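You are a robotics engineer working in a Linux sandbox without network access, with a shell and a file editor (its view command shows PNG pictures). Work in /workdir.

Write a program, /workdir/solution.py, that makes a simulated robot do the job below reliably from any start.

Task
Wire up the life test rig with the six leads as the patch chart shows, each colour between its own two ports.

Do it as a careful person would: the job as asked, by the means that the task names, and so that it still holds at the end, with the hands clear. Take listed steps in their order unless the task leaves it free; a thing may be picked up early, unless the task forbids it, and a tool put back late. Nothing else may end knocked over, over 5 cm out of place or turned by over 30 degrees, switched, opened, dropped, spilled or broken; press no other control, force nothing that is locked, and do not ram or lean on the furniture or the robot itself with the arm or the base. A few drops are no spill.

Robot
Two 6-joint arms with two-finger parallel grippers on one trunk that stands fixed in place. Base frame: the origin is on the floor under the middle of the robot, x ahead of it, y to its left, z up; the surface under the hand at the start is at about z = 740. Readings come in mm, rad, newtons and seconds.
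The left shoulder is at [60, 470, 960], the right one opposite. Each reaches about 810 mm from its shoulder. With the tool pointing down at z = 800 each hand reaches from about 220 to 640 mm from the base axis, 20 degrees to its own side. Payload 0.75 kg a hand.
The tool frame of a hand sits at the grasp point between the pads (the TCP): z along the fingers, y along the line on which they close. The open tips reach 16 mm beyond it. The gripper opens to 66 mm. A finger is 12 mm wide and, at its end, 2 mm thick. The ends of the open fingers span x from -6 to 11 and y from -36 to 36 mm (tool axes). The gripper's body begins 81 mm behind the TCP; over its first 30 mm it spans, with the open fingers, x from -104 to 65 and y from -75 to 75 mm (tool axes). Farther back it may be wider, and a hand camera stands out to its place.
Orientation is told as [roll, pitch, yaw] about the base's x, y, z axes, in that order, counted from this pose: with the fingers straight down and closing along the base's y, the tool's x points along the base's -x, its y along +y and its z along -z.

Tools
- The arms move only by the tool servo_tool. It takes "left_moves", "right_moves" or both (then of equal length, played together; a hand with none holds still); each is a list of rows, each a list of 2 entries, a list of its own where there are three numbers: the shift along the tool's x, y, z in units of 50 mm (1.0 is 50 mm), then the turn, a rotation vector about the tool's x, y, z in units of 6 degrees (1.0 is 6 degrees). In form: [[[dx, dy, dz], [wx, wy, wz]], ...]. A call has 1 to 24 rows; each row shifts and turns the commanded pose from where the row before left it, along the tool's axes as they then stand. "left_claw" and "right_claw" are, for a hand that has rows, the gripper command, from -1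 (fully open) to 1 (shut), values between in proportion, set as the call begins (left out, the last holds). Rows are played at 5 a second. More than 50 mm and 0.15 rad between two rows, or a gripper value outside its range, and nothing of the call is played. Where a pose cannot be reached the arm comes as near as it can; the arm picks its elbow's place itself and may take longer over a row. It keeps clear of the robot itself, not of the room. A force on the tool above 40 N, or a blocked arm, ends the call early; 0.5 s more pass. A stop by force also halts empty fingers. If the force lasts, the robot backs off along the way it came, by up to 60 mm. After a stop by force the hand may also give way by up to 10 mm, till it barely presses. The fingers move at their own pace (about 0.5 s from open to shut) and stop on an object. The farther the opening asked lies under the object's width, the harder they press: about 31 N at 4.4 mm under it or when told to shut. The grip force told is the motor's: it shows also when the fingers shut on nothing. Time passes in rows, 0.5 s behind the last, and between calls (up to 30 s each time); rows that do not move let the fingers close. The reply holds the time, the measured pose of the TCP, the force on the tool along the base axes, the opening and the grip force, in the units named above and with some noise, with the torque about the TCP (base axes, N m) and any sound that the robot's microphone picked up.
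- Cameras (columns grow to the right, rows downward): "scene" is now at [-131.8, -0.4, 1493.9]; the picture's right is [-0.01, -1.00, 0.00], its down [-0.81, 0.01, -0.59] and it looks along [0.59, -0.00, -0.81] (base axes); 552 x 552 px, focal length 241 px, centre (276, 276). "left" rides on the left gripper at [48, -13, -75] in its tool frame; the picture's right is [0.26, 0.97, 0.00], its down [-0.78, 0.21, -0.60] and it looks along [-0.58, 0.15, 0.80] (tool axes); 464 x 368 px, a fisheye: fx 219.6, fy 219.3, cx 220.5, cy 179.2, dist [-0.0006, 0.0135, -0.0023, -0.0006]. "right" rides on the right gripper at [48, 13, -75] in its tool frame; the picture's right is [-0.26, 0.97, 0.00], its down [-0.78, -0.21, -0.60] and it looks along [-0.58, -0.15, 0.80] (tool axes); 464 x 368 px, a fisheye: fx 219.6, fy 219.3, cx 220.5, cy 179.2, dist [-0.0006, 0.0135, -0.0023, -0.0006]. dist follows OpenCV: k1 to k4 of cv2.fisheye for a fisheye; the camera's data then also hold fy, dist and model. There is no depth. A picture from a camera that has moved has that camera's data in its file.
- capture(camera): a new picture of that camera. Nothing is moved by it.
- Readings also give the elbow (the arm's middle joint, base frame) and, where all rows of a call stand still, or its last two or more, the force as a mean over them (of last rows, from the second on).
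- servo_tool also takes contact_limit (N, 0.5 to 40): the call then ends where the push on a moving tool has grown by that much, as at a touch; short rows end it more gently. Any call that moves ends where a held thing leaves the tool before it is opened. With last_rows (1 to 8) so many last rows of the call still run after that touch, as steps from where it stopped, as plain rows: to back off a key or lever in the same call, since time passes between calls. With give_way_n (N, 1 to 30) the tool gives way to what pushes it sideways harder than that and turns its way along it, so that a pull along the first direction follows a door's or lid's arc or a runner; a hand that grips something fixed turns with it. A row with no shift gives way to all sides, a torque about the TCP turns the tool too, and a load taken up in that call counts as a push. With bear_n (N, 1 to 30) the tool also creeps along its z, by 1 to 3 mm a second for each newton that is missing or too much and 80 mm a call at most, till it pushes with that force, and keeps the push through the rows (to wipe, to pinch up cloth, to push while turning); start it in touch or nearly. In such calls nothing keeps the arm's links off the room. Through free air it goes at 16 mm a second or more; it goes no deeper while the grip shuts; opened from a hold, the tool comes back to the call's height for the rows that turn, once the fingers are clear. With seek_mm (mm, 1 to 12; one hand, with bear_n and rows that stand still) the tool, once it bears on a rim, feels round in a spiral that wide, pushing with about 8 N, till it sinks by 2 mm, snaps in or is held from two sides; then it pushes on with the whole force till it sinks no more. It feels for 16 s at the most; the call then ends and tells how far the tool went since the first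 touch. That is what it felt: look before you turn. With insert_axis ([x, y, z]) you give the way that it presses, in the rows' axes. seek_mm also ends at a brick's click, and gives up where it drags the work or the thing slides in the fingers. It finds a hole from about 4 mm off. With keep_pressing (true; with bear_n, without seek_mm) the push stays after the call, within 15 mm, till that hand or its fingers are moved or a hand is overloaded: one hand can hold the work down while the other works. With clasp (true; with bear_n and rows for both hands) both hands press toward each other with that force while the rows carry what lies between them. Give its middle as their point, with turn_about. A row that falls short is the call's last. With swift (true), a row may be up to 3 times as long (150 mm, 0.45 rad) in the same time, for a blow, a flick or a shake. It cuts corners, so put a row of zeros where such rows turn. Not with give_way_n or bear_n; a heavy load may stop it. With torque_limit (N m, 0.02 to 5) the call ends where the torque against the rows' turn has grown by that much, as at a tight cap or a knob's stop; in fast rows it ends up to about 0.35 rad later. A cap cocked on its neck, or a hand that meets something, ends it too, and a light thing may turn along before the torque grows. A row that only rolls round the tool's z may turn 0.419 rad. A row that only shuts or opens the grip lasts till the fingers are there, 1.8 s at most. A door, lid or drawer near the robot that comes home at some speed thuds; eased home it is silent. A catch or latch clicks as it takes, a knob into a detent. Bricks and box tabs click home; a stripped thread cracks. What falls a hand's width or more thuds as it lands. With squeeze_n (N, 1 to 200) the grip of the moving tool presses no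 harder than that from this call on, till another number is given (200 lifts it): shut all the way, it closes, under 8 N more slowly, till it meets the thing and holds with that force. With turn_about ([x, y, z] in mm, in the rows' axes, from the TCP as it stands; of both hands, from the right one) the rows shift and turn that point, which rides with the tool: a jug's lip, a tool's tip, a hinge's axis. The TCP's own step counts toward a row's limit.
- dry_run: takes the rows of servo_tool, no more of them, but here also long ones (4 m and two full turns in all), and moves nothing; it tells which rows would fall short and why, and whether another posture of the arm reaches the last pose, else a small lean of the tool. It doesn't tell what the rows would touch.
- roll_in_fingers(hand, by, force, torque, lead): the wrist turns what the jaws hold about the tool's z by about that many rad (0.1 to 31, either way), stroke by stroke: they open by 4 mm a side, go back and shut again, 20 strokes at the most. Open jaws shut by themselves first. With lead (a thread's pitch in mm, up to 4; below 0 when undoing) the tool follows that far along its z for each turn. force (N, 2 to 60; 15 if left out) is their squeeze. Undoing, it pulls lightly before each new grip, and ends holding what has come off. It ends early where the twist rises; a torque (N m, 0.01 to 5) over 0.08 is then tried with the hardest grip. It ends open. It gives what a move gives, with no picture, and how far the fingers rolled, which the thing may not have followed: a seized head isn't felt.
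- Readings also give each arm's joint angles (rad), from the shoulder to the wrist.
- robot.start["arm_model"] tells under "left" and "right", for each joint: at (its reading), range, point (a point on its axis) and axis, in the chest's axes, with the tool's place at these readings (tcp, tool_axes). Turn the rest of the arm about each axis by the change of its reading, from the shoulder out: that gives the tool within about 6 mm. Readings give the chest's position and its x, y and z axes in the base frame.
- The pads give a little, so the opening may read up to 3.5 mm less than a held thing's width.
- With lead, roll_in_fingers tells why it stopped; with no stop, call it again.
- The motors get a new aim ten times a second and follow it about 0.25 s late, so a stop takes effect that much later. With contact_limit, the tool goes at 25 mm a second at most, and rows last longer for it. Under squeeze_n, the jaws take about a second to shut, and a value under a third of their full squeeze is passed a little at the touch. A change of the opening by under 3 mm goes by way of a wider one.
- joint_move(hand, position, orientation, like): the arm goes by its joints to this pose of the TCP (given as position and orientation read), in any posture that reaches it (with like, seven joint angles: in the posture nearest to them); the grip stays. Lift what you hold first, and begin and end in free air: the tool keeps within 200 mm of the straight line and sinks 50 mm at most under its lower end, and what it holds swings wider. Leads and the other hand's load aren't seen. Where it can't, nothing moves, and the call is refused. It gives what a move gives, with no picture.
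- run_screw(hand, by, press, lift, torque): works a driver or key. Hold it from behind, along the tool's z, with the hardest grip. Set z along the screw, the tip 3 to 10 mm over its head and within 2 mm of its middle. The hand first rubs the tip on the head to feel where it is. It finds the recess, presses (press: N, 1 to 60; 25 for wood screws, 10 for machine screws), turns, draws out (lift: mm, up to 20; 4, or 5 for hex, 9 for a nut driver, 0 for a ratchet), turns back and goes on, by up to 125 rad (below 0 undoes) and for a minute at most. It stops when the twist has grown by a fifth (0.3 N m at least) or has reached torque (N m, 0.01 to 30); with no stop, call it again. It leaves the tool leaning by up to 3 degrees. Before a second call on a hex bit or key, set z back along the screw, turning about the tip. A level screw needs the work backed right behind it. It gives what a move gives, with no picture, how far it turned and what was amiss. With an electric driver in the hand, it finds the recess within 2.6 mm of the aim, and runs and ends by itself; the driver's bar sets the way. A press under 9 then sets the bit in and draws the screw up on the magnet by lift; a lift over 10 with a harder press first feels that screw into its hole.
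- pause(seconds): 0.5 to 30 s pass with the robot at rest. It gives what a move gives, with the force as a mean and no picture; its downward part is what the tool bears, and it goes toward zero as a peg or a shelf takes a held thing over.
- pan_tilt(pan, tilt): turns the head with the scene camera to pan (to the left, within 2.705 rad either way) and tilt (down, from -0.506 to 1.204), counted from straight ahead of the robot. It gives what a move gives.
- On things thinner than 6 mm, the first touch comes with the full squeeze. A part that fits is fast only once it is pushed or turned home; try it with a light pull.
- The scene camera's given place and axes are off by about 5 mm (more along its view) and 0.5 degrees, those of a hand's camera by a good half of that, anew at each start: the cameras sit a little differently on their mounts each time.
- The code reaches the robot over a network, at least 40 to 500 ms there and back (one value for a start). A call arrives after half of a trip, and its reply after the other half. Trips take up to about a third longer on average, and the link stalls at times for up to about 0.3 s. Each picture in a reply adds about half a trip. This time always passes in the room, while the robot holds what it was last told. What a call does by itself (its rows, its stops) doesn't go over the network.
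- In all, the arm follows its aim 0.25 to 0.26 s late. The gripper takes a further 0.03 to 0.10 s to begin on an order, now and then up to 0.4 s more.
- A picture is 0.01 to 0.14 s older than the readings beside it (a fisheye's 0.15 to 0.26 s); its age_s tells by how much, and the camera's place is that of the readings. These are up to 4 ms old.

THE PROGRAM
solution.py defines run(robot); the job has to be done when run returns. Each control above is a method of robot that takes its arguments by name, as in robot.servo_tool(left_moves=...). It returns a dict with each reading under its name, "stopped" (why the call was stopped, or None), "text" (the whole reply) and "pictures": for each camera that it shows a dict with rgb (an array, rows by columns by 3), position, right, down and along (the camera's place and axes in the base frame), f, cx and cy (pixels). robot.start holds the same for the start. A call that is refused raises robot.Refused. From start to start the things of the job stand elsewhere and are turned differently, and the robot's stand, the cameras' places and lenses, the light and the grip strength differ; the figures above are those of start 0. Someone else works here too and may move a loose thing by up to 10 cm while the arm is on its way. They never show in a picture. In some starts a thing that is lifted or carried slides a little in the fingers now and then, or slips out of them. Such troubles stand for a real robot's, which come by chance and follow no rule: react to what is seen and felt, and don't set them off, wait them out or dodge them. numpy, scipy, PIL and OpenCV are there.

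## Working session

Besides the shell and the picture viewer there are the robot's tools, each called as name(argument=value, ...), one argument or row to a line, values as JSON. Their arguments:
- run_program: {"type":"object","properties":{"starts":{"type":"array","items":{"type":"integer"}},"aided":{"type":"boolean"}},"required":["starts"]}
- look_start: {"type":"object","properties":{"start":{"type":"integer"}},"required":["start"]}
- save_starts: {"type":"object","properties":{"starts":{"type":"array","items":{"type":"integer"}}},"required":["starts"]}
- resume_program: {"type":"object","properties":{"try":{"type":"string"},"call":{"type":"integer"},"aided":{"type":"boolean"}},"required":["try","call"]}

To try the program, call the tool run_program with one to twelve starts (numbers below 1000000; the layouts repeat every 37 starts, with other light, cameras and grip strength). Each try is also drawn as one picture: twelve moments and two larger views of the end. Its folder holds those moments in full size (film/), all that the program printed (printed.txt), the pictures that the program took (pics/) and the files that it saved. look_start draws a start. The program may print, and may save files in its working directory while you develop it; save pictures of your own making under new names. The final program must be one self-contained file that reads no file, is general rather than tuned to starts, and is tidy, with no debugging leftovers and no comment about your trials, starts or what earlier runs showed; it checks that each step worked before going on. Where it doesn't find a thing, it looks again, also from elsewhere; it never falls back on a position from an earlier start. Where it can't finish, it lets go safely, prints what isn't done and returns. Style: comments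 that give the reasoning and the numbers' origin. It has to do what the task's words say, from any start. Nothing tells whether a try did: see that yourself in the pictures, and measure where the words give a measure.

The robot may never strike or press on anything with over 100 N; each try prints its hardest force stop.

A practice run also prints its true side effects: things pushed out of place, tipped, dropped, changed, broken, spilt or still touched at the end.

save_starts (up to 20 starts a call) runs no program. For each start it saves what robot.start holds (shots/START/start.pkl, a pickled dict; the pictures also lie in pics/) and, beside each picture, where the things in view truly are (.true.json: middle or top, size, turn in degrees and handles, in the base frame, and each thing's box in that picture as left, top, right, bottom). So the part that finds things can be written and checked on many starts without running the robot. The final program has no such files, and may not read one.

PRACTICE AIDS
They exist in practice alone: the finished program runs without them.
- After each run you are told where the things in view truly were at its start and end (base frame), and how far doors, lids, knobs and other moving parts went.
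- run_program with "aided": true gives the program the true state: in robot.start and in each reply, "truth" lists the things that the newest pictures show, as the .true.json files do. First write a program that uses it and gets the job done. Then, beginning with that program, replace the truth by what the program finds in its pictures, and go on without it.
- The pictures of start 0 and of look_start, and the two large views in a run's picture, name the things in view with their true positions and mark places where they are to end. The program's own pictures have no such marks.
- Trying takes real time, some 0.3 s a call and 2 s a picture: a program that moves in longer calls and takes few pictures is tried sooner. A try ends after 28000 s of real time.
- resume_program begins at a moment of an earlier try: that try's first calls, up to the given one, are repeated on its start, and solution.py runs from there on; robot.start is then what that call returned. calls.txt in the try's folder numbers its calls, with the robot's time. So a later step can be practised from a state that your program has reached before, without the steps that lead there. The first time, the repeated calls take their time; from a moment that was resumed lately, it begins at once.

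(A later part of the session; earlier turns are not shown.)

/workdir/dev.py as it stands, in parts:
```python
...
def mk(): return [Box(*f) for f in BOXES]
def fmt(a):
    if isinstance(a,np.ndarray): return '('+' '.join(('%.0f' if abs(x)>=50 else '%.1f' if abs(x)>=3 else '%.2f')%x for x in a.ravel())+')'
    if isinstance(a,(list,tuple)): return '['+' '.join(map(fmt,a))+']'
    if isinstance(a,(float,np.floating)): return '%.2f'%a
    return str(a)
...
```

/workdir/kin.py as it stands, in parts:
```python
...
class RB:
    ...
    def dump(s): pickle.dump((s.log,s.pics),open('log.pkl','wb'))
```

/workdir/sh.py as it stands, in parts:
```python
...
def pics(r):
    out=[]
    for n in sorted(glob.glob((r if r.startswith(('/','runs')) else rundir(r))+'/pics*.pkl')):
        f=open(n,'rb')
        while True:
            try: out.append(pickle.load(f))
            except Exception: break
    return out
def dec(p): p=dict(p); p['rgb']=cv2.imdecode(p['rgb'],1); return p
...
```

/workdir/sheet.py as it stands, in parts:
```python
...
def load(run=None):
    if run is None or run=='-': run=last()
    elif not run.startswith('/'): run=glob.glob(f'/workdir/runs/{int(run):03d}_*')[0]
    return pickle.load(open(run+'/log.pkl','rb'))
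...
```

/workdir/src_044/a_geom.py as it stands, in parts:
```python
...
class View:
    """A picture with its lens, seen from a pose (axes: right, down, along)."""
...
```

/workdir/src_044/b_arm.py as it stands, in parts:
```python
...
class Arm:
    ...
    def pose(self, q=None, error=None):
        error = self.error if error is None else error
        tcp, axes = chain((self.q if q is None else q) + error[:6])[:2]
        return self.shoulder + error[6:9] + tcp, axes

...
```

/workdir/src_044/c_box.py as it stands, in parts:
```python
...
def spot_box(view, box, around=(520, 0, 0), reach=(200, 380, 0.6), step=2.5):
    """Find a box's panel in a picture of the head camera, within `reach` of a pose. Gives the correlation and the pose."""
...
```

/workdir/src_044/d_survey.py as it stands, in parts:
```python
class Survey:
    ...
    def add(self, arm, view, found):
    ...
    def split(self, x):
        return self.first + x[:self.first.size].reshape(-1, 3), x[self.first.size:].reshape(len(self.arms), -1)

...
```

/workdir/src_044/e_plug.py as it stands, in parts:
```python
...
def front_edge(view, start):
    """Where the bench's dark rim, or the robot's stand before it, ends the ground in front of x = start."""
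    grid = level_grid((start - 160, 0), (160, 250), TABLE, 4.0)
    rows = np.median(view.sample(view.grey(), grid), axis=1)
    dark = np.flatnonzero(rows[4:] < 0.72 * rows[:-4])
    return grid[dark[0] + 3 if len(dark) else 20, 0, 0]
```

```bash
cd /workdir && cat src/g_hand.py src/h_held.py src/f_chart.py
```

```text
# ---------------------------------------------------------------------------
# The hand, and what stands in its way.
# ---------------------------------------------------------------------------
FINGERTIP = 16.0  # beyond the TCP
# A lying plug is taken with the hand leaning back over its cable. At 37 degrees the bracket on
# the hand's back clears the bench then, and the camera clears the panels once the plug is upright.
TILT = rad(37)
LEAN = np.pi / 2 - TILT  # between such a plug and the fingers
JAWS = 27  # opening for a plug: 7 mm to spare a side, and the next plug lies 25 mm off
HOVER = 40  # from this height the hand takes its last look at a plug and comes straight down


@functools.lru_cache(None)
def hand_shape(sign, opening):
    """The hand's convex parts in its own axes, and points spread over them.

    Fingers, camera, rail, motor and bracket, as measured in pictures of one hand by the other.
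    """
    finger = np.r_[corners((-6, 7), (0, 2), (FINGERTIP,)), corners((-21, 21), (2, 24), (-32,)),
                   corners((-30, 30), (2, 29), (-62,)), corners((-22, 22), (4, 29), (-85,))] + [0, opening / 2, 0]
    parts = [finger, finger * [1, -1, 1], corners((42, 66), (13 * sign - 10, 13 * sign + 10), (-93, -73)),
             corners((-32, 30), (-77, 77), (-112, -79)), corners((-36, 30), (-36, 36), (-235, -112)),
             corners((-110, -32), (-26, 26), (-148, -96))]
    cloud = np.array([a + (b - a) * t for part in parts for a, b in itertools.combinations(part, 2) for t in np.linspace(0, 1, 7)])
    solids = [Solid(part) for part in parts]
    # Only points on the parts' edges matter, and one for each 8 mm of them.
    cloud = cloud[np.any([(np.abs(solid.heights(cloud)) < 0.01).sum(1) * (solid.gap(cloud) < 0.01) > 1 for solid in solids], axis=0)]
    return solids, np.concatenate([*parts, cloud[np.unique(np.round(cloud / 8), axis=0, return_index=True)[1]]])


class Fingers:
    """What a hand's own fingers hide from its camera."""

    def __init__(self, arm):
        self.tcp, self.axes = arm.pose()
        self.parts = hand_shape(arm.sign, round(arm.reading("opening")))[0][:2]

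    def hides(self, eye, points, margin):
        eye, points = (eye - self.tcp) @ self.axes, (points - self.tcp) @ self.axes
        return np.any([part.hides(eye, points, margin) for part in self.parts], axis=0)


class Socket:
    """A port, the colour that the chart gives it, and whether its plug is in."""

    def __init__(self, box, name):
        self.box, self.name, self.colour, self.filled = box, name, None, False
        self.snags = 0  # how often a cable has been in its plug's way

    def __str__(self):
        return f"{self.colour} lead in {self.box.name} {self.name}"

    @property
    def place(self):
        return self.box.port(self.name)

    def outline(self):
        """Points on a plug that stands here."""
        return self.place + np.r_[corners((-6.5, 0, 6.5), (-6.5, 0, 6.5), (15, BODY)), corners((-3, 3), (-3, 3), (BODY + 10,))]


class Bench:
    """The boxes, their sockets, the chart and the robot's own stand."""

    def __init__(self, boxes):
        self.boxes, self.chart, self.solids = boxes, None, []
        self.sockets = [Socket(box, name) for box in boxes for name in box.ports]

    def rebuild(self):
        self.solids = [Solid(box.to_base(corners(*[(-d / 2, d / 2) for d in box.size[:2]], (-box.size[2], 0)))) for box in self.boxes]
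        # The chart is placed by the head camera alone, so it is taken 15 mm nearer and wider.
        sheet = on_sheet(self.chart - [15, 0, 0], corners((-SHEET[0] / 2 - 15, SHEET[0] / 2 + 15), (0, SHEET[1] + 15), (0,))[:, :2])
        self.solids.append(Solid(np.r_[sheet, sheet * [1, 1, 0] + TABLE * UP]))
        # The robot's stand is 95 mm higher than the bench and ends 175 mm ahead of its middle.
        self.solids.append(Solid(corners((-300, 180), (-800, 800), (600, 838))))

    def audit(self, found):
        """Note the ports that these matches show empty. Beside a plug a port's ring correlates by 0.9 at the most."""
        for socket, (box, mark, _, correlation) in itertools.product(self.sockets, found):
            if socket.filled and box is socket.box and norm(mark - box.ports[socket.name]) < 3 and correlation > 0.95:
                note("AUDIT", str(socket), correlation)
                socket.filled = False

    def clearance(self, arm, tcp, axes, opening):
        """How far a hand in one or many poses stays from boxes, chart, stand and the plugs that are in."""
        parts, cloud = hand_shape(arm.sign, opening)
        cloud = tcp[..., None, :] + cloud @ np.swapaxes(axes, -1, -2)
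        points = [box.to_base(corners(*[(-d / 2, d / 2) for d in box.size[:2]], (0,))) for box in self.boxes]
        points = (np.concatenate(points + [s.outline() for s in self.sockets if s.filled]) - tcp[..., None, :]) @ axes
        return np.min([solid.gap(cloud).min(-1) for solid in self.solids] + [part.gap(points).min(-1) for part in parts], axis=0)


class Grasp:
    """A way to take a lying plug: the fingertips stand on the bench on either side of its middle. The camera
    is on the pin's side (turn 0) or the cable's (turn pi), and the hand leans away from the camera by `tilt`.
    Jaws that come down turned by `skew` open wider, and twist the plug into line as they close."""

    def __init__(self, arm, turn=0.0, tilt=TILT, skew=0.0):
        self.arm, self.turn, self.tilt, self.skew = arm, turn, tilt, skew
        self.axes, self.jaws = tool_axes(np.pi + turn + skew, tilt), JAWS + round(25 * abs(skew))
        self.way, self.for_plugging = (arm, turn, tilt, skew), (turn, tilt, skew) == (0, TILT, 0)

    def closed(self):
        return Grasp(self.arm, self.turn, self.tilt)

    def pose(self, place, angle, lift=0.0):
        axes = np.stack([heading(angle), heading(angle + np.pi / 2), heading(angle) * 0 + UP], -1) @ self.axes
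        # A leaning finger stands on its corner, 6 mm off its middle.
        return place - FINGERTIP * axes[..., 2] + (6 * abs(np.sin(self.tilt)) - THICK / 2 + lift) * UP, axes

    def joints(self, plug, lift):
        q, reached = self.arm.joints_for(*self.pose(plug.place, plug.angle, lift), spare=0)
        if not reached:
            raise Trouble("the plug lies out of reach")
        return q

    def possible(self, bench, places, angles, spare=SPARE, room=6):
        """For which of these lying plugs the arm reaches this grasp, with room for the hand on its way down."""
        poses = [self.pose(np.array(places), np.array(angles), lift) for lift in (0, HOVER)]
        (low, low_ok), (high, high_ok) = (self.arm.joints_for(*pose, spare) for pose in poses)
        fits = low_ok & high_ok & (norm(high - low, axis=1) < 1)
        for tcp, axes in poses:
            for part in np.array_split(np.flatnonzero(fits), fits.sum() // 200 + 1):
                fits[part] = bench.clearance(self.arm, tcp[part], axes[part], self.jaws) > room
        return fits

    def grip(self, plug, tcp, axes, on_edge=False):
        """The grip that the hand gets on a plug if it closes in this pose."""
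        # That the fingertips stand on the bench fixes the height better than the readings do. Plugs
        # seen seated in their ports show that they then sit 2.9 mm farther up the pads than drawn.
        height, along = self.pose(plug.place, plug.angle)[0][2] - 2.9 - 2 * on_edge, heading(plug.angle) @ axes
        return Grip((plug.tip - np.r_[tcp[:2], height]) @ axes * [1, 0, 1], np.arctan2(along[0], along[2]), on_edge)


def upright_posture(bench, arm, socket, grip=None):
    """The best joint angles for pushing a plug into a socket; None if there are none."""
    grasp, plug = Grasp(arm), Plug(None, np.zeros(3), 0.0, 1.0)
    grip, best = grip or grasp.grip(plug, *grasp.pose(plug.place, plug.angle)), (None, -np.inf)
    for yaw in np.arange(-1.2, 1.21, 0.08):
        axes = tool_axes(yaw, -np.arcsin(grip.upright[0]))
        q, reached = arm.joints_for(socket.place - axes @ grip.tip, axes)
        if reached:
            room = bench.clearance(arm, *arm.pose(arm.bring(q, grip.tip, socket.place - PIN * UP)), 20)
            # A bent elbow and a bent wrist are steadier; a straight wrist spins the forearm at the least change of pose.
            merit = min(room, 7) / 2 + 4 * min(q[2], 1.1) + 4 * min(q[4], 0.6) - 0.3 * abs(q[3]) - 0.5 * abs(yaw - socket.box.pose[2])
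            # The cables rise straight out of the plugs that are in, and should not be pressed.
            for stub in ((s.place + np.outer((60, 80, 100), UP) - arm.pose(q)[0]) @ axes for s in bench.sockets if s.filled):
                merit -= max(25 - min(part.gap(stub).min() for part in hand_shape(arm.sign, 20)[0]), 0) / 25
            if room > 2 and max(abs(q[3]), abs(q[5])) < 2.6 and merit > best[1]:
                best = (q, merit)
    return best[0]
def held_edges(near, on_edge):
    """Stretches of a held plug's outline, as seen from the side `near` of the fingers' middle plane.

    Points count along the plug from its tip, across it, and toward the camera; the body's edges are
    rounded by about 1 mm. Gives the points and a weight for each stretch. The tip's weigh most, and
    an edge that goes on beyond the tip counts against the fit.
    """
    edges = [((0, -0.7, 0), (0, 0.7, 0), 1.9)]
    for side in (-1, 1):
        for s, across, weight in ((-14.5, (2, 5), 1.5), (-43.7, (4, 5.3), 0.5)):
            edges.append((*[(s, side * t, 8.3 - t if on_edge else 6) for t in across], weight))
        rim = (8.1 * side, 0) if on_edge else (6.1 * side, -5 * side * near)
        edges += [((a, *rim), (b, *rim), 0.5) for a, b in ((-16, -22), (-24, -32), (-35, -42))]
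        edges += [((a, 1.7 * side, 0), (b, 1.7 * side, 0), weight) for a, b, weight in ((-2, -5.5, 1), (-5.5, -9, 1), (1.5, 4, -0.6))]
        edges += [((-1.6, 1.6 * side, 0), (-0.2, 0.7 * side, 0), 1.3), ((-46, 3.3 * side, 0), (-53, 2.6 * side, 0), 0.3)]
    return np.array([np.linspace(a, b, 5) for a, b, _ in edges]), np.array([edge[2] for edge in edges])


class Grip:
    """A plug in the fingers: its pin's tip in the tool's axes, and its angle to the tool's z."""

    def __init__(self, tip, lean, on_edge=False):
        self.tip, self.lean, self.on_edge = np.array(tip, float), lean, on_edge
        self.view, self.slopes = None, []

    @property
    def upright(self):
        """The line of the tool that is to point straight down: the plug's, as far as the camera clears the panel."""
        return self.frame(min(self.lean, LEAN + 0.03))[0]

    @staticmethod
    def frame(lean):
        return np.array([rot_y(lean)[:, 2], [0, 1, 0], rot_y(lean)[:, 0]])

    def take(self, view, tcp, axes):
        """Keep a picture. The camera rides on the hand, so all pictures show the plug at one place,
        each before another background."""
        self.view = View(view.picture, (view.position - tcp) @ axes, axes.T @ view.axes)
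        light = cv2.GaussianBlur(20 * np.sqrt(view.rgb.astype(np.float32) + 4), (0, 0), 0.7)
        self.slopes = [[cv2.Sobel(light, cv2.CV_32F, 1 - k, k) / 8 for k in (0, 1)], *self.slopes[:2]]

    def measure(self, slack, pivot, hinge):
        """Fit the outline to the pictures. The plug may lie off by `slack` along and across itself, and be
        pivoted by up to `pivot` about the point `hinge` mm behind its tip."""
        ways = self.frame(self.lean)[:2]
        points, weights = held_edges(np.sign((self.view.position - self.tip)[1]), self.on_edge)
        step, pivots = 0.3 if slack[0] > 3 else 0.2, np.arange(-pivot, pivot + 0.01, 0.03)
        # A kinked cable can hold a lying plug's tail up, but hardly its pin.
        pivots = pivots[(self.lean + pivots > LEAN - 0.46) & (self.lean + pivots < LEAN + 0.16)]
        shifts = level_grid((0, 0), step * np.round(np.add(slack, step) / step), 0, step)[..., :2]
        tips = [self.tip + hinge * (self.frame(self.lean + turn) - self.frame(self.lean))[0] for turn in pivots]
        scores = np.zeros((len(pivots), *shifts.shape[:2]))
        ages = 0.6 ** np.arange(len(self.slopes))
        for score, tip, turn in zip(scores, tips, pivots):
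            outline = tip + points @ self.frame(self.lean + turn)
            lines = unit(self.view.pixels(outline[:, -1]) - self.view.pixels(outline[:, 0]))
            pixels = self.view.pixels(outline.reshape(-1, 3) + shifts.reshape(-1, 1, 2) @ ways).astype(np.float32)
            for slopes, share in zip(self.slopes, ages / ages.sum()):
                # Slopes are averaged with their signs, so that print behind the plug cancels out.
                right, down = (cv2.remap(slope, pixels, None, cv2.INTER_LINEAR).reshape(-1, *points.shape).mean(2) for slope in slopes)
                contrast = np.sqrt(norm(right * lines[:, 1:] - down * lines[:, :1], axis=2) + 1) @ weights / weights.sum()
                score += share * contrast.reshape(score.shape)
        likely = scores * (1 - 0.04 * np.sum((shifts / slack) ** 2, -1) - 0.04 * (pivots[:, None, None] / (pivot + 0.01)) ** 2)
        inner = likely[:, 1:-1, 1:-1]
        k, y, x = np.add(np.unravel_index(inner.argmax(), inner.shape), (0, 1, 1))
        self.tip = tips[k] + (shifts[0, 0] - step * peak_of(scores[k], y, x)[::-1]) @ ways
        self.lean += pivots[k]
        return float(scores[k, y, x])
# ---------------------------------------------------------------------------
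# The patch chart: an A3 sheet that leans back by 30 degrees. On it, u runs to
# the left from the middle and v up from the lower edge. Each row holds a bar in
# the lead's colour and, for each end, a stripe in the box's colour and a dark
# label with the port's name.
# ---------------------------------------------------------------------------
SHEET, SHEET_LEAN = np.array([420.0, 297.0]), rad(30)
ROWS = 242.0 - 43 * np.arange(6)
LABELS, LABEL_SIZE, STRIPES = (66.0, -176.0), np.array([50.0, 31.0]), (200.0, -42.0)
# log(red, green, blue) of the bars against the paper.
BARS = {"red": (-0.3, -1.2, -1.2), "green": (-1.0, -0.4, -0.85), "blue": (-1.1, -0.75, -0.25),
        "yellow": (0.0, -0.1, -0.75), "black": (-1.5, -1.5, -1.5), "white": (0.05, 0.05, 0.05)}
# How much a box's stripe darkens the paper's red and blue.
STRIPE_SHADE = {"battery": (-0.3, -0.3), "sample": (-0.1, -0.25), "counter": (-0.75, -0.5)}


def sheet_grid(centre, half, step):
    """Places (u, v) of a rectangle on the sheet, laid out as one reads it."""
    return np.stack(np.meshgrid(*[c + np.arange(h, -h - 1e-6, -step) for c, h in zip(centre, half)]), -1)


def on_sheet(pose, places):
    axes = rot_z(pose[2]) @ rot_y(SHEET_LEAN)
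    return places @ axes[:, 1:].T + [pose[0], pose[1], TABLE]


def chart_pattern(view, step=5.0):
    """The picture and the sheet's layout, both with even light taken out, and the layout's places."""
    grey = np.log(view.grey() + 10)
    places = sheet_grid((0, 160), (230, 155), step)
    u, v = places[..., 0], places[..., 1]
    label = (np.abs(u[..., None] - LABELS).min(-1) < LABEL_SIZE[0] / 2) & (np.abs(v[..., None] - ROWS).min(-1) < LABEL_SIZE[1] / 2)
    title = (np.abs(u - 5) < 195) & (np.abs(v - 283) < 11)
    pattern = ((np.abs(u) < SHEET[0] / 2) & (v < SHEET[1] + 5)) - label * 1.0 - title * 0.4
    pattern = cv2.GaussianBlur(pattern.astype(np.float32), (0, 0), 0.7)
    return cv2.GaussianBlur(grey, (0, 0), 0.7) - cv2.GaussianBlur(grey, (0, 0), 8), pattern - cv2.GaussianBlur(pattern, (0, 0), 32 / step), places


def spot_chart(view, behind, step=5.0):
    """Find the chart by the pattern of its labels. Gives the correlation and (x, y, yaw) of its foot."""
    grey, pattern, places = chart_pattern(view, step)
    band, best = sheet_grid((0, 160), (630, 155), step), (-1.0, None)
    for x, yaw in itertools.product(behind[0] + np.arange(0, 260, 12), np.arange(-0.35, 0.36, 0.05)):
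        pose = np.array([x, behind[1], yaw])
        score = cv2.matchTemplate(view.sample(grey, on_sheet(pose, band)), pattern, cv2.TM_CCOEFF_NORMED)[0]
        if score.max() > best[0]:
            best = (score.max(), pose + (400 - step * score.argmax()) * heading(yaw + np.pi / 2))
    fit = minimize(lambda p: -np.corrcoef(view.sample(grey, on_sheet(p, places)).ravel(), pattern.ravel())[0, 1], best[1],
                   method="Nelder-Mead", options={"initial_simplex": best[1] + np.r_[np.zeros((1, 3)), np.diag([5, 4, 0.02])], "maxfev": 120})
    return -fit.fun, fit.x


def label_of(box, port, blur):
    """How a port's label should look, a pixel to the mm: the panel's word, as large as fits."""
    centre, half = min(box.marks, key=lambda mark: norm(mark[0] - box.ports[port] - [-22, 0, 0]))
    word = box.ink_at(centre + level_grid((0, 0), half[:2], 0, 0.25))
    x, y, w, h = cv2.boundingRect((word > 0.5).astype(np.uint8))
    scale = min(43 / w, 22 / h)
    move = np.array([[scale, 0, 24.5 - scale * (x + w / 2 - 0.5)], [0, scale, 15 - scale * (y + h / 2 - 0.5)]])
    label = cv2.warpAffine(cv2.GaussianBlur(word, (0, 0), 0.5 / scale), move, (50, 31))
    return cv2.GaussianBlur(np.pad(label, 8, constant_values=1), (0, 0), blur)[10:-10, 10:-10]


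def chart_evidence(view, pose, boxes):
    """How well each row's bar fits each colour, and each end's label and stripe each port."""
    light = np.log(view.rgb.astype(np.float32) + 8)

    def patch(centre, half):
        return view.sample(light, on_sheet(pose, sheet_grid(centre, half, 1.0)))

    def shade(centre, half, beside):
        return np.mean(patch(centre, half), (0, 1)) - np.median(patch(np.add(centre, beside), half), (0, 1))

    bars = np.array([shade((0, v), (25, 3), (0, 21)) for v in ROWS])
    colours = -norm(bars[:, None] - np.array(list(BARS.values())), axis=2)
    pixel = norm(on_sheet(pose, SHEET * [0, 0.5]) - view.position) / view.focal[0]
    labels = [[label_of(box, port, k * pixel) for k in (0.45, 0.7)] for box in boxes for port in box.ports]
    shades = np.array([STRIPE_SHADE[box.name] for box in boxes for _ in box.ports])
    ports = []
    for v, (u, stripe) in itertools.product(ROWS, zip(LABELS, STRIPES)):
        seen = np.exp(patch((u, v), LABEL_SIZE / 2 + 4).mean(2))
        words = [max(cv2.matchTemplate(seen, t, cv2.TM_CCOEFF_NORMED).max() for t in pair) for pair in labels]
        ports.append(words - 0.3 * norm(shade((stripe, v + 12), (1, 2), (-25, 0))[[0, 2]] - shades, axis=1))
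    return colours, np.array(ports)


def best_match(scores):
    """The best one-to-one matching of the chart's entries (one or two a row) to what they may be.
    Gives the row of each thing, and the lead over the best matching that differs in that."""
    rows = np.arange(len(scores)) * len(ROWS) // len(scores)
    entries, things = linear_sum_assignment(scores, maximize=True)
    others = []
    for row, thing in zip(rows, things):
        barred = scores.copy()
        barred[rows == row, thing] = -1e3
        others.append(barred[linear_sum_assignment(barred, maximize=True)].sum())
    return rows[things.argsort()], scores[entries, things].sum() - max(others)
```

```bash
cd /workdir && cat dev.py fake.py lg.py sh.py rep.py; ls
```

```text
import sys,time,pickle,glob,os,traceback
for f in sorted(glob.glob('/workdir/src/*.py')):
    exec(compile(open(f).read(),f,'exec'))
np.set_printoptions(precision=2,suppress=True,linewidth=250)
PN={'sample':['EARTH','FEED','A','B','C'],'battery':['EARTH','POS','NEG'],'counter':['COM','1','2','3']}
def mk(): return [Box(*f) for f in BOXES]
def fmt(a):
    if isinstance(a,np.ndarray): return '('+' '.join(('%.0f' if abs(x)>=50 else '%.1f' if abs(x)>=3 else '%.2f')%x for x in a.ravel())+')'
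    if isinstance(a,(list,tuple)): return '['+' '.join(map(fmt,a))+']'
    if isinstance(a,(float,np.floating)): return '%.2f'%a
    return str(a)
class Cap(BaseException): pass
L=None
def note(*a):
    if L is None: return
    if a[0]=='plan': L.now=a[1]
    if a[0]=='==': L.keep()
    L.say(*a)
def tag(t,grip=None):
    if L is not None: L.tag,L.grip=t,grip
class DevLink(Link):
    def __init__(s,robot,cap=1e9):
        super().__init__(robot); s.n=0; s.k=0; s.tag=''; s.grip=None; s.now=''; s.f=open('log.txt','w'); s.pf=open('pics.pkl','wb'); s.cell=None; s.cap=cap
    def say(s,*a): print(*map(fmt,a),file=s.f,flush=True)
    def keep(s):
        c=s.cell
        st=dict(arms=[(a.error,a.lead,a.aim,a.shoulder) for a in c.arms],boxes=[b.pose for b in c.bench.boxes],chart=c.bench.chart,
                sockets=[(x.colour,x.filled) for x in c.bench.sockets],shift=c.head_shift,front=c.front,parked=[a in c.parked for a in c.arms])
        pickle.dump(st,open(f'state{s.n}.pkl','wb'))
    def call(s,name,**k):
        if s.readings['clock']>s.cap: raise Cap()
        r=super().call(name,**k); s.n+=1
        if 'left_position' in r:
            ex=[l[:150] for l in r['text'].split('\n') if l.startswith('heard') or 'out of reach' in l]
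            if 'squeeze_n' in k: ex+=[r['left_grasp_force'],r['right_grasp_force']]
            for h in('left','right'):
                if h+'_moves' in k or k.get('hand')==h:
                    s.say(f"    #{s.n} [{r['clock']}] {h[0]} n={len(k.get(h+'_moves',[]))}",np.array(r[h+'_position']),'F',np.array(r[h+'_ft_force']).round(),'op',r[h+'_opening'],('STOP '+r['stopped'][:110]) if r['stopped'] else '',ex or '')
        if name=='capture':
            p=dict(r['pictures'][k['camera']]); p['tag']=s.tag; p['cam']=k['camera']; p['truth']=r.get('truth'); p['state']={a:b for a,b in s.readings.items() if a not in('pictures','truth','text','arm_model')}
            c=s.cell; p['extra']=None
            if c:
                p['boxes']=[b.pose.copy() for b in c.bench.boxes]; p['chart']=c.bench.chart; p['filled']=[x.filled for x in c.bench.sockets]; p['job']=s.now
                if k['camera']=='scene': v=View(p).moved(c.head_shift)
                else:
                    a=c.arms[k['camera']=='right']; v=a.view(p); p['pose']=a.pose()
                    if s.grip: p['extra']=((s.now or 'red').split()[0],*a.pose(),s.grip.tip.copy(),s.grip.lean)
                p['view']=(v.position,v.axes)
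            p['rgb']=cv2.imencode('.png',p['rgb'])[1]; pickle.dump(p,s.pf); s.pf.flush()
            if s.k%100==99: s.pf=open(f'pics{s.k//100+1}.pkl','wb')
            s.say(f'    #{s.n} pic',s.k,k['camera'],s.tag); s.k+=1; s.tag=''; s.grip=None
        return r
def restore(cell,state):
    st=pickle.load(open(state,'rb'))
    for a,x,p in zip(cell.arms,st['arms'],st['parked']):
        a.error,a.lead,a.aim,a.shoulder=x
        if p: cell.parked.add(a)
    for b,x in zip(cell.bench.boxes,st['boxes']): b.pose=x
    for b,x in zip(cell.bench.sockets,st['sockets']):
        b.colour,b.filled=x[:2]
    cell.bench.chart,cell.head_shift,cell.front=st['chart'],st['shift'],st['front']; cell.bench.rebuild()
def go(robot,cap=1e9,state=None,todo=None):
    global L
    L=link=DevLink(robot,cap); t=time.process_time()
    if 'arm_model' not in link.readings: link.readings=dict(link.readings,arm_model=pickle.load(open('/workdir/shots/0/start.pkl','rb'))['arm_model'])
    cell=link.cell=Cell(link,mk())
    try:
        if state: restore(cell,state)
        else: cell.prepare()
        (todo or Job.work)(Job(cell))
    except Cap: link.say('CAP')
    except BaseException: link.say('CRASH',traceback.format_exc())
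    n=sum(x.filled for x in cell.bench.sockets)
    link.say('END',n,'t',link.readings['clock'],'cpu',time.process_time()-t)
    print('filled',n)
# kinematic stand-in for smoke tests of the planning code (no pictures of its own)
import pickle
from dev import *
import dev
class Fake:
    class Refused(Exception): pass
    def __init__(s,start=1):
        s.start=pickle.load(open(f'/workdir/shots/{start}/start.pkl','rb')); s.r=dict(s.start); s.r['text']=''; s.r['stopped']=None
        s.sh={h:np.add(s.r['chest position'],s.r['arm_model'][h]['point'][1]) for h in('left','right')}; s.pose={}; s.rowsn=0; s.swifts=0
    def put(s,h,p,R):
        sign=1 if h=='right' else -1
        q=posture(p-s.sh[h],R); s.pose[h]=(p,R)
        if np.isnan(q).any(): print('fake: unreachable'); return
        yaw,pitch,roll=Rotation.from_matrix(R@tool_axes(0)).as_euler('ZYX')
        s.r=dict(s.r); s.r[h+'_position']=list(p); s.r[h+'_orientation']=[roll,pitch,yaw]; s.r[h+'_joint angles']=[sign*q[0],q[1],0,q[2],sign*q[3],q[4],sign*q[5]]
    def joint_move(s,hand,position,orientation,like=None):
        s.put(hand,np.array(position),tool_axes(orientation[2],orientation[1],orientation[0])); return s.r
    def servo_tool(s,**k):
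        for h in('left','right'):
            if h+'_moves' in k:
                p,R=s.pose[h]
                assert 1<=len(k[h+'_moves'])<=24
                for a,b in k[h+'_moves']:
                    f=3 if k.get('swift') else 1; assert norm(a)<=f and norm(b)*rad(6)<=0.15*f,(a,b)
                    s.swifts+=f==3
                    p=p+R@np.array(a)*50; R=R@rot_of(np.array(b)*rad(6)); s.rowsn+=1
                s.put(h,p,R)
                if h+'_claw' in k: s.r[h+'_opening']=max(33*(1-k[h+'_claw']),12)
        s.r['clock']=s.rowsn/5
        return s.r
def cell_from(state,start=1):
    link=Link(Fake(start)); cell=Cell(link,mk())
    for a in cell.arms: a.jump(cell.park_pose(a))
    restore(cell,state)
    for a in cell.arms: a.jump(cell.park_pose(a)); cell.parked.add(a)
    return cell
import sys,glob,re
# lg.py RUN_START from to [all]: log lines between call numbers
r,s=sys.argv[1].split('_'); a,b=int(sys.argv[2]),int(sys.argv[3]); n=0
for l in open(f'/workdir/runs/{int(r):03d}_start{s}/log.txt'):
    m=re.match(r'    #(\d+)',l)
    if m: n=int(m[1])
    if a<=n<=b and (len(sys.argv)>4 or ' n=' not in l or 'STOP' in l or 'heard' in l): print(l.rstrip()[:200])
import sys,glob,pickle,cv2,numpy as np
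from sheet import sheet
def rundir(r):
    if '_' in r: a,b=r.split('_'); return f'/workdir/runs/{int(a):03d}_start{b}'
    return glob.glob(f'/workdir/runs/{int(r):03d}_*')[0]
def pics(r):
    out=[]
    for n in sorted(glob.glob((r if r.startswith(('/','runs')) else rundir(r))+'/pics*.pkl')):
        f=open(n,'rb')
        while True:
            try: out.append(pickle.load(f))
            except Exception: break
    return out
def dec(p): p=dict(p); p['rgb']=cv2.imdecode(p['rgb'],1); return p
if __name__=='__main__':
    from lib0 import project
    sc=float(sys.argv[1]); cols=int(sys.argv[2]); ims=[]
    for a in sys.argv[3:]:
        if '_' in a: P=pics(a); r=a; continue
        for i in (range(*map(int,a.split(':'))) if ':' in a else [int(a)]):
            if i>=len(P): break
            p=dec(P[i]); im=p['rgb']
            if p['cam']=='scene':
                c=project(p,[400,50,780]).astype(int); im=cv2.resize(im[c[1]-95:c[1]+55,c[0]-95-30:c[0]+95+30],(464,int(464*150/250)),interpolation=cv2.INTER_CUBIC)
            else: im=im[::-1,::-1]
            im=cv2.resize(im,None,fx=sc,fy=sc,interpolation=cv2.INTER_CUBIC)
            cv2.putText(im,f"{r} {i%len(P)} {p['cam'][0]} {p['tag']}",(5,14),0,0.5,(255,255,0),2); ims.append(im)
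    sheet(ims,cols)
import sys,glob,re
for d in sorted(glob.glob(f'/workdir/runs/{int(sys.argv[1]):03d}_*'),key=lambda s:int(s.split('start')[-1])):
    if len(sys.argv)>2 and d.split('start')[-1] not in sys.argv[2:]: continue
    out=d.split('start')[-1]+':'; n=''
    for l in open(d+'/log.txt'):
        w=l.split()
        if l.startswith('    #'): n=w[0]
        if l.startswith('plan'): out+=f' |{n} {w[1][:3]} {w[4][0]}{w[5][:3]} '+w[6][0].upper()+('' if l.strip().endswith('None') else 'stage')
        elif l.startswith('TROUBLE'): out+=f' !!{n} '+l[8:48].strip()+'!!'
        elif l.startswith(('CRASH','END','NOTE','CAP','SHAKE','AUDIT','FAST','RIDER','MOVED')) or re.match(r'\w*Error',l): out+=' '+l.strip()[:70]
        elif l.startswith('FEEL'): out+=f' f{float(w[1]):.0f}'
        elif l.startswith('lay '): out+=' lay'
        elif l.startswith('standing'): out+=f'({float(w[1]):.1f})'
        elif l.startswith('PECK'): out+=f' ok' if w[2]=='True' else f' x{float(w[3]):.0f}'
        elif l.startswith('  draw 9'): out+=' OUT'
        elif 'STOP' in l: out+=' STOP'+w[0]
    print(out)
__pycache__
ba.pkl
ba.py
ba2.py
boxes.pkl
build.py
cl.sh
crop.py
dep.pkl
det.pkl
dev.py
dups.py
e1.py
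ed.py
errm.py
exp_pick.py
fake.py
fits.pkl
full0.pkl
full1.pkl
head0.pkl
head1.pkl
kin.py
layouts.pkl
lean0.pkl
lean1.pkl
lg.py
lib0.py
mk0.py
mk1.py
mk3.py
mkdet.py
mkins.py
o1.txt
o2.txt
old
pics
pk.py
pk2.py
rep.py
runs
sh.py
sheet.py
shots
solution.py
src
src_028
src_031
src_032
src_034
src_035
src_043
src_044
st_box.py
st_drift.py
st_grip.py
st_land.py
st_lap.py
st_lat.py
st_lay.py
st_peck.py
st_pk.py
st_proud.py
st_proud2.py
st_proud3.py
st_proud4.py
st_rise.py
st_snap.py
st_snap2.py
st_stand.py
st_teth.py
start0
stiff.py
stiff2.py
t_aud.py
t_blk.py
t_box.py
t_chart0.py
t_chart1.py
t_chart2.py
t_col.py
t_cov.py
t_det.py
t_feas.py
t_feas2.py
t_feel.py
t_feel2.py
t_fin.py
t_fit.py
t_front.py
t_full.py
t_full2.py
t_hand.py
t_head.py
t_held.py
t_held2.py
t_held3.py
t_home.py
t_init.py
t_lay.py
t_lead.py
t_lean.py
t_lean2.py
t_lean3.py
t_maps.py
t_pass.py
t_pin.py
t_pin2.py
t_plug.py
t_prep.py
t_raw.py
t_reach.py
t_reach2.py
t_relay.py
t_ring.py
t_seat.py
t_seat2.py
t_skew.py
t_smoke.py
t_smoke2.py
t_spot.py
t_stg.py
t_x.py
tpl0.pkl
tpl1.pkl
tpl2.pkl
tpl3.pkl
tpl4.pkl
tr.py
trk.py
v
variant.txt
x_res.py
x_shake.py
zg.py
zo.py
zoom.py
zz.py
```

```bash
cd /workdir && ls shots/30 shots/30/pics && python - <<'E'
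import json,glob
d=json.load(open(glob.glob('shots/30/pics/*scene.true.json')[0]))
print(json.dumps(d)[:2500])
E
cat t_spot.py; cat t_prep.py; python sh.py 2 1 44_30 0
```

```text
shots/30:
pics
start.pkl

shots/30/pics:
000_left.json
000_left.png
000_left.true.json
000_right.json
000_right.png
000_right.true.json
000_scene.json
000_scene.png
000_scene.true.json
{"time_s": 0.0, "things": [{"name": "red lead", "centre": [324.0, 286.0, 743.0], "corners": [[412.0, 275.0, 742.0], [411.0, 301.0, 742.0], [232.0, 310.0, 746.0], [217.0, 275.0, 746.0]], "top_z": 747.0, "box": [177, 270, 198, 319]}, {"name": "red plug", "centre": [210.0, 320.0, 746.0], "size": [13.0, 13.0, 54.0], "yaw": -114.0, "tilt": 90, "foot_top_z": [740.0, 753.0]}, {"name": "red plug", "centre": [194.0, 286.0, 746.0], "size": [13.0, 13.0, 54.0], "yaw": -114.0, "tilt": 90, "foot_top_z": [740.0, 753.0]}, {"name": "green lead", "centre": [456.0, -423.0, 743.0], "corners": [[544.0, -434.0, 742.0], [543.0, -407.0, 742.0], [354.0, -409.0, 746.0], [356.0, -447.0, 746.0]], "top_z": 747.0, "box": [366, 238, 391, 276]}, {"name": "green plug", "centre": [329.0, -411.0, 746.0], "size": [13.0, 13.0, 54.0], "yaw": -87.0, "tilt": 90, "foot_top_z": [740.0, 753.0], "box": [380, 276, 387, 289]}, {"name": "green plug", "centre": [331.0, -449.0, 746.0], "size": [13.0, 13.0, 54.0], "yaw": -87.0, "tilt": 90, "foot_top_z": [740.0, 753.0], "box": [390, 275, 397, 288]}, {"name": "black lead", "centre": [537.0, -326.0, 743.0], "corners": [[621.0, -353.0, 742.0], [453.0, -266.0, 746.0], [437.0, -300.0, 746.0], [609.0, -377.0, 742.0]], "top_z": 747.0, "box": [338, 226, 357, 259]}, {"name": "black plug", "centre": [430.0, -255.0, 746.0], "size": [13.0, 13.0, 54.0], "yaw": -115.0, "tilt": 90, "foot_top_z": [740.0, 753.0], "box": [333, 256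, 339, 267]}, {"name": "black plug", "centre": [414.0, -290.0, 746.0], "size": [13.0, 13.0, 54.0], "yaw": -115.0, "tilt": 90, "foot_top_z": [740.0, 753.0], "box": [343, 259, 348, 270]}, {"name": "yellow lead", "centre": [509.0, 387.0, 743.0], "corners": [[598.0, 377.0, 742.0], [597.0, 407.0, 742.0], [405.0, 397.0, 746.0], [409.0, 359.0, 746.0]], "top_z": 747.0, "box": [162, 235, 179, 273]}, {"name": "yellow plug", "centre": [381.0, 395.0, 746.0], "size": [13.0, 13.0, 54.0], "yaw": -85.0, "tilt": 90, "foot_top_z": [740.0, 753.0], "box": [159, 273, 164, 286]}, {"name": "yellow plug", "centre": [384.0, 357.0, 746.0], "size": [13.0, 13.0, 54.0], "yaw": -85.0, "tilt": 90, "foot_top_z": [740.0, 753.0], "box": [169, 272, 175, 284]}, {"name": "blue lead", "centre": [514.0, 232.0, 742.0], "corners": [[595.0, 217.0, 742.0], [583.0, 263.0, 742.0], [419.0, 251.0, 746.0], [411.0, 214.0, 746.0]], "top_z": 747.0, "box": [201, 234, 220, 270]}, {"name": "blue plug", "centre": [395.0, 256.0, 746.0], "size": [13.0, 13.0, 54.0], "yaw": -103.0, "tilt": 90, "foot_top_z"
from sh import *
from dev import *
import time
B=mk()
for s in (1,3,5,6,8,10,11,12):
    S=[p for p in pics(f'25_{s}') if p['cam']=='scene']
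    for p in (S[1],S[len(S)//2],S[-1]):
        p=dec(p); v=View(p,*p['view']); t=time.process_time(); out=''
        for b,pose in zip(B,p['boxes']):
            b.pose=pose; sc,q=spot_box(v,b,pose[:2],(260,260)); out+=f' {sc:.2f} {fmt((q-pose)*[1,1,100])}'
        print(s,sum(p['filled']),out,'%.1f'%(time.process_time()-t))
from pk import *
import dev
class LL:
    def say(s,*a): print(*map(fmt,a))
dev.L=LL()
P=pics('31_44'); st=pickle.load(open('shots/7/start.pkl','rb'))
class Lk:
    readings=st
    def call(s,n,**k): return dict(st,stopped=None)
    def capture(s,c): return dec(P[0])
c=Cell(Lk(),mk()); c.survey=lambda:None; t=time.time(); c.prepare(); print([str(s) for s in c.bench.sockets],time.time()-t)
```

View /workdir/v/a.png

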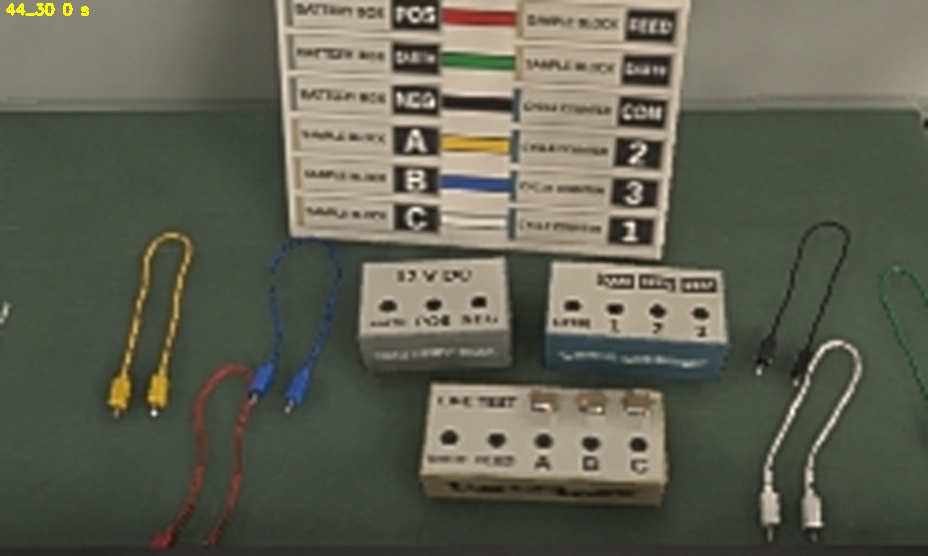

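```bash
cd /workdir && cat > mkfirst.py <<'E'
import glob,pickle,os
out={}
for d in sorted(glob.glob('runs/0[34]*_start*')):
    s=int(d.split('start')[-1]); f=d+'/pics.pkl'
    if not os.path.exists(f): continue
    try: p=pickle.load(open(f,'rb'))
    except Exception: continue
    if p['cam']=='scene' and p['state']['clock']<60: out[(s%37,s)]=p
pickle.dump(out,open('first.pkl','wb')); print(len(out),sorted({k[0] for k in out}))
E
python mkfirst.py; python - <<'E'
import json,glob,numpy as np
for s in range(37):
    d=json.load(open(glob.glob(f'/workdir/shots/{s}/pics/*scene.true.json')[0]))
    P=np.array([t['centre'] for t in d['things'] if t['name'].endswith('plug')]); hid=[t['name'] for t in d['things'] if t['name'].endswith('plug') and 'box' not in t]
    print(s,len(P),P[:,0].min(),P[:,0].max(),P[:,1].min(),P[:,1].max(),hid, sorted({t['name'] for t in d['things'] if not t['name'].endswith(('plug','lead'))}) if s in(30,0) else '')
E
```

```text
50 [0, 2, 3, 4, 6, 7, 8, 9, 11, 13, 15, 16, 18, 20, 21, 22, 24, 25, 26, 27, 28, 29, 30, 31, 32, 33, 34, 35, 36]
0 10 326.0 531.0 -486.0 367.0 [] []
1 10 246.0 390.0 -372.0 530.0 [] 
2 10 239.0 389.0 -380.0 519.0 ['yellow plug'] 
3 10 277.0 502.0 -364.0 533.0 ['red plug', 'black plug'] 
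4 10 230.0 425.0 -418.0 488.0 ['blue plug', 'blue plug'] 
5 10 289.0 503.0 -438.0 483.0 [] 
6 10 302.0 452.0 -247.0 568.0 [] 
7 10 201.0 371.0 -454.0 417.0 ['red plug', 'red plug', 'blue plug'] 
8 10 267.0 436.0 -349.0 516.0 [] 
9 10 248.0 448.0 -356.0 534.0 [] 
10 10 230.0 384.0 -383.0 513.0 [] 
11 10 236.0 301.0 -257.0 515.0 [] 
12 10 342.0 491.0 -285.0 504.0 ['black plug', 'black plug', 'yellow plug', 'yellow plug', 'blue plug'] 
13 10 233.0 438.0 -535.0 404.0 [] 
14 10 285.0 477.0 -392.0 446.0 [] 
15 10 278.0 322.0 -342.0 499.0 [] 
16 10 359.0 504.0 -311.0 575.0 [] 
17 10 277.0 494.0 -288.0 405.0 ['red plug', 'black plug'] 
18 10 287.0 460.0 -463.0 416.0 [] 
19 10 324.0 498.0 -462.0 416.0 [] 
20 10 297.0 451.0 -279.0 464.0 [] 
21 10 234.0 455.0 -456.0 331.0 [] 
22 10 288.0 509.0 -483.0 446.0 [] 
23 10 252.0 417.0 -378.0 514.0 [] 
24 10 289.0 413.0 -462.0 447.0 [] 
25 10 238.0 392.0 -406.0 492.0 [] 
26 10 324.0 484.0 -406.0 497.0 [] 
27 10 283.0 467.0 -313.0 588.0 [] 
28 10 339.0 401.0 -414.0 484.0 ['green plug', 'green plug', 'black plug', 'black plug', 'yellow plug', 'yellow plug', 'blue plug'] 
29 10 291.0 472.0 -488.0 342.0 [] 
30 10 194.0 430.0 -449.0 395.0 ['red plug', 'red plug'] []
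31 10 284.0 525.0 -315.0 472.0 ['red plug', 'red plug', 'blue plug', 'blue plug', 'white plug', 'white plug'] 
32 10 298.0 489.0 -323.0 596.0 ['blue plug', 'blue plug'] 
33 10 285.0 482.0 -399.0 374.0 [] 
34 10 299.0 522.0 -415.0 483.0 [] 
35 10 299.0 463.0 -308.0 387.0 [] 
36 10 238.0 455.0 -378.0 375.0 [] 
```

```bash
cd /workdir && cat > t_spot2.py <<'E'
from sh import *
from dev import *
import time,sys
F=pickle.load(open('first.pkl','rb')); have={k[0] for k in F}
V={k:View(dec(p)) for k,p in F.items()}
for s in range(37):
    if s not in have: V[(s,-1)]=View(pickle.load(open(f'shots/{s}/start.pkl','rb'))['pictures']['scene'])
B=mk(); done=set()
for k in sorted(V):
    if k[0] in done or k[0]%2!=int(sys.argv[1]): continue
    done.add(k[0]); out=''; t=time.process_time()
    for b in B:
        sc,b.pose=spot_box(V[k],b,(480,0,0),(260,400,0.6)); out+=f' {sc:.2f} {fmt(b.pose)}'
    print(k,out,'front',front_edge(V[k],B[0].pose[0]-75),'%.1f'%(time.process_time()-t),flush=True)
E
(python t_spot2.py 0 > o1.txt & python t_spot2.py 1 > o2.txt; wait); sort -t'(' -k2 -n o1.txt o2.txt
```

```text
(0, 74)  0.79 (480 -62 0.09) 0.90 (625 2.50 0.03) 0.78 (622 -192 -0.06) front 289.0 2.6
(1, -1)  0.77 (375 75 -0.09) 0.82 (520 170 0.06) 0.80 (505 -27.5 0.09) front 220.0 2.5
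(2, 39)  0.87 (368 78 -0.12) 0.84 (518 155 0.00) 0.82 (510 -30.0 0.00) front 212.5 2.5
(3, 114)  0.89 (430 62 0.06) 0.90 (568 178 -0.03) 0.85 (570 -35.0 0.12) front 231.0 2.5
(4, 41)  0.86 (375 40.0 -0.06) 0.91 (525 112 0.24) 0.91 (515 -82 0.00) front 220.0 2.6
(5, -1)  0.80 (432 47.5 -0.12) 0.64 (420 45.0 -0.15) 0.73 (562 -80 0.00) front 241.5 2.5
(6, 154)  0.76 (428 150 0.00) 0.91 (585 210 -0.03) 0.79 (565 15.0 -0.06) front 232.5 2.5
(7, 44)  0.86 (342 -20.0 -0.03) 0.89 (495 98 0.12) 0.86 (468 -110 -0.03) front 187.5 2.6
(8, 45)  0.80 (378 68 -0.12) 0.86 (532 168 -0.12) 0.85 (505 -55 0.03) front 222.5 2.6
(9, 157)  0.91 (388 112 0.00) 0.92 (520 200 0.03) 0.87 (520 -17.5 -0.03) front 232.5 2.6
(10, -1)  0.85 (375 60 -0.06) 0.67 (525 192 0.03) 0.71 (362 37.5 -0.06) front 220.0 2.6
(11, 122)  0.77 (378 112 0.06) 0.82 (518 175 0.09) 0.82 (502 -25.0 0.00) front 222.5 2.5
(12, -1)  0.79 (478 108 0.03) 0.90 (610 228 -0.12) 0.63 (465 85 0.03) front 286.5 2.5
(13, 87)  0.87 (395 -80 0.06) 0.92 (530 25.0 -0.03) 0.87 (552 -190 0.03) front 240.0 2.5
(14, -1)  0.80 (425 42.5 0.09) 0.61 (410 82 0.09) 0.66 (410 62 0.09) front 242.0 2.5
(15, 89)  0.84 (438 62 0.03) 0.83 (588 145 0.06) 0.86 (568 -65 0.06) front 234.5 2.6
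(16, 164)  0.78 (472 90 -0.06) 0.91 (608 205 0.06) 0.85 (605 -2.50 0.00) front 285.5 2.5
(17, -1)  0.83 (438 20.0 0.06) 0.66 (428 20.0 0.06) 0.69 (425 40.0 0.06) front 242.5 2.6
(18, 92)  0.77 (410 -22.5 -0.03) 0.89 (562 65 0.21) 0.84 (558 -128 0.09) front 223.0 2.6
(19, -1)  0.86 (438 -30.0 0.03) 0.70 (425 -27.5 0.03) 0.81 (592 -115 0.15) front 234.5 2.7
(20, 168)  0.82 (422 32.5 0.00) 0.86 (582 138 0.12) 0.84 (562 -78 0.03) front 239.5 2.6
(21, 58)  0.84 (360 -15.0 0.12) 0.87 (515 47.5 0.06) 0.79 (508 -135 0.00) front 205.0 2.7
(22, 59)  0.83 (430 -47.5 -0.03) 0.88 (565 70 0.03) 0.82 (572 -115 0.00) front 231.0 2.7
(23, -1)  0.86 (372 75 -0.03) 0.92 (510 172 0.06) 0.77 (515 -37.5 -0.09) front 217.5 2.6
(24, 61)  0.84 (415 -17.5 -0.09) 0.90 (552 88 -0.09) 0.83 (555 -108 -0.15) front 232.0 2.7
(25, 25)  0.84 (368 -5.0 -0.09) 0.89 (520 112 -0.06) 0.87 (505 -90 -0.03) front 212.5 2.7
(26, 26)  0.79 (452 2.50 0.03) 0.80 (595 118 0.12) 0.79 (590 -95 -0.06) front 249.5 2.7
(27, 27)  0.84 (430 105 -0.12) 0.88 (575 240 0.00) 0.85 (565 45.0 0.06) front 239.0 2.7
(28, 28)  0.77 (415 30.0 -0.03) 0.88 (542 108 0.03) 0.80 (560 -82 0.09) front 236.0 2.7
(29, 29)  0.82 (438 -55 -0.09) 0.89 (592 22.5 0.21) 0.84 (562 -180 0.00) front 238.5 2.6
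(30, 30)  0.86 (310 -25.0 -0.03) 0.92 (460 85 0.06) 0.86 (452 -118 -0.09) front 155.0 2.6
(31, 31)  0.79 (432 95 0.03) 0.89 (558 248 0.09) 0.85 (555 37.5 -0.03) front 229.5 2.6
(32, 32)  0.73 (418 140 0.09) 0.89 (555 235 0.00) 0.78 (558 42.5 -0.27) front 230.5 2.6
(33, 33)  0.80 (425 -70 -0.15) 0.88 (585 35.0 -0.09) 0.83 (562 -170 0.06) front 234.0 2.5
(34, 34)  0.82 (430 7.5 0.00) 0.91 (575 128 -0.06) 0.87 (568 -68 -0.03) front 235.0 2.5
(35, 35)  0.79 (440 35.0 0.00) 0.86 (588 155 -0.06) 0.78 (578 -45.0 -0.06) front 233.0 2.5
(36, 36)  0.77 (390 -80 -0.06) 0.86 (525 45.0 0.03) 0.79 (518 -148 -0.03) front 235.0 2.6
```

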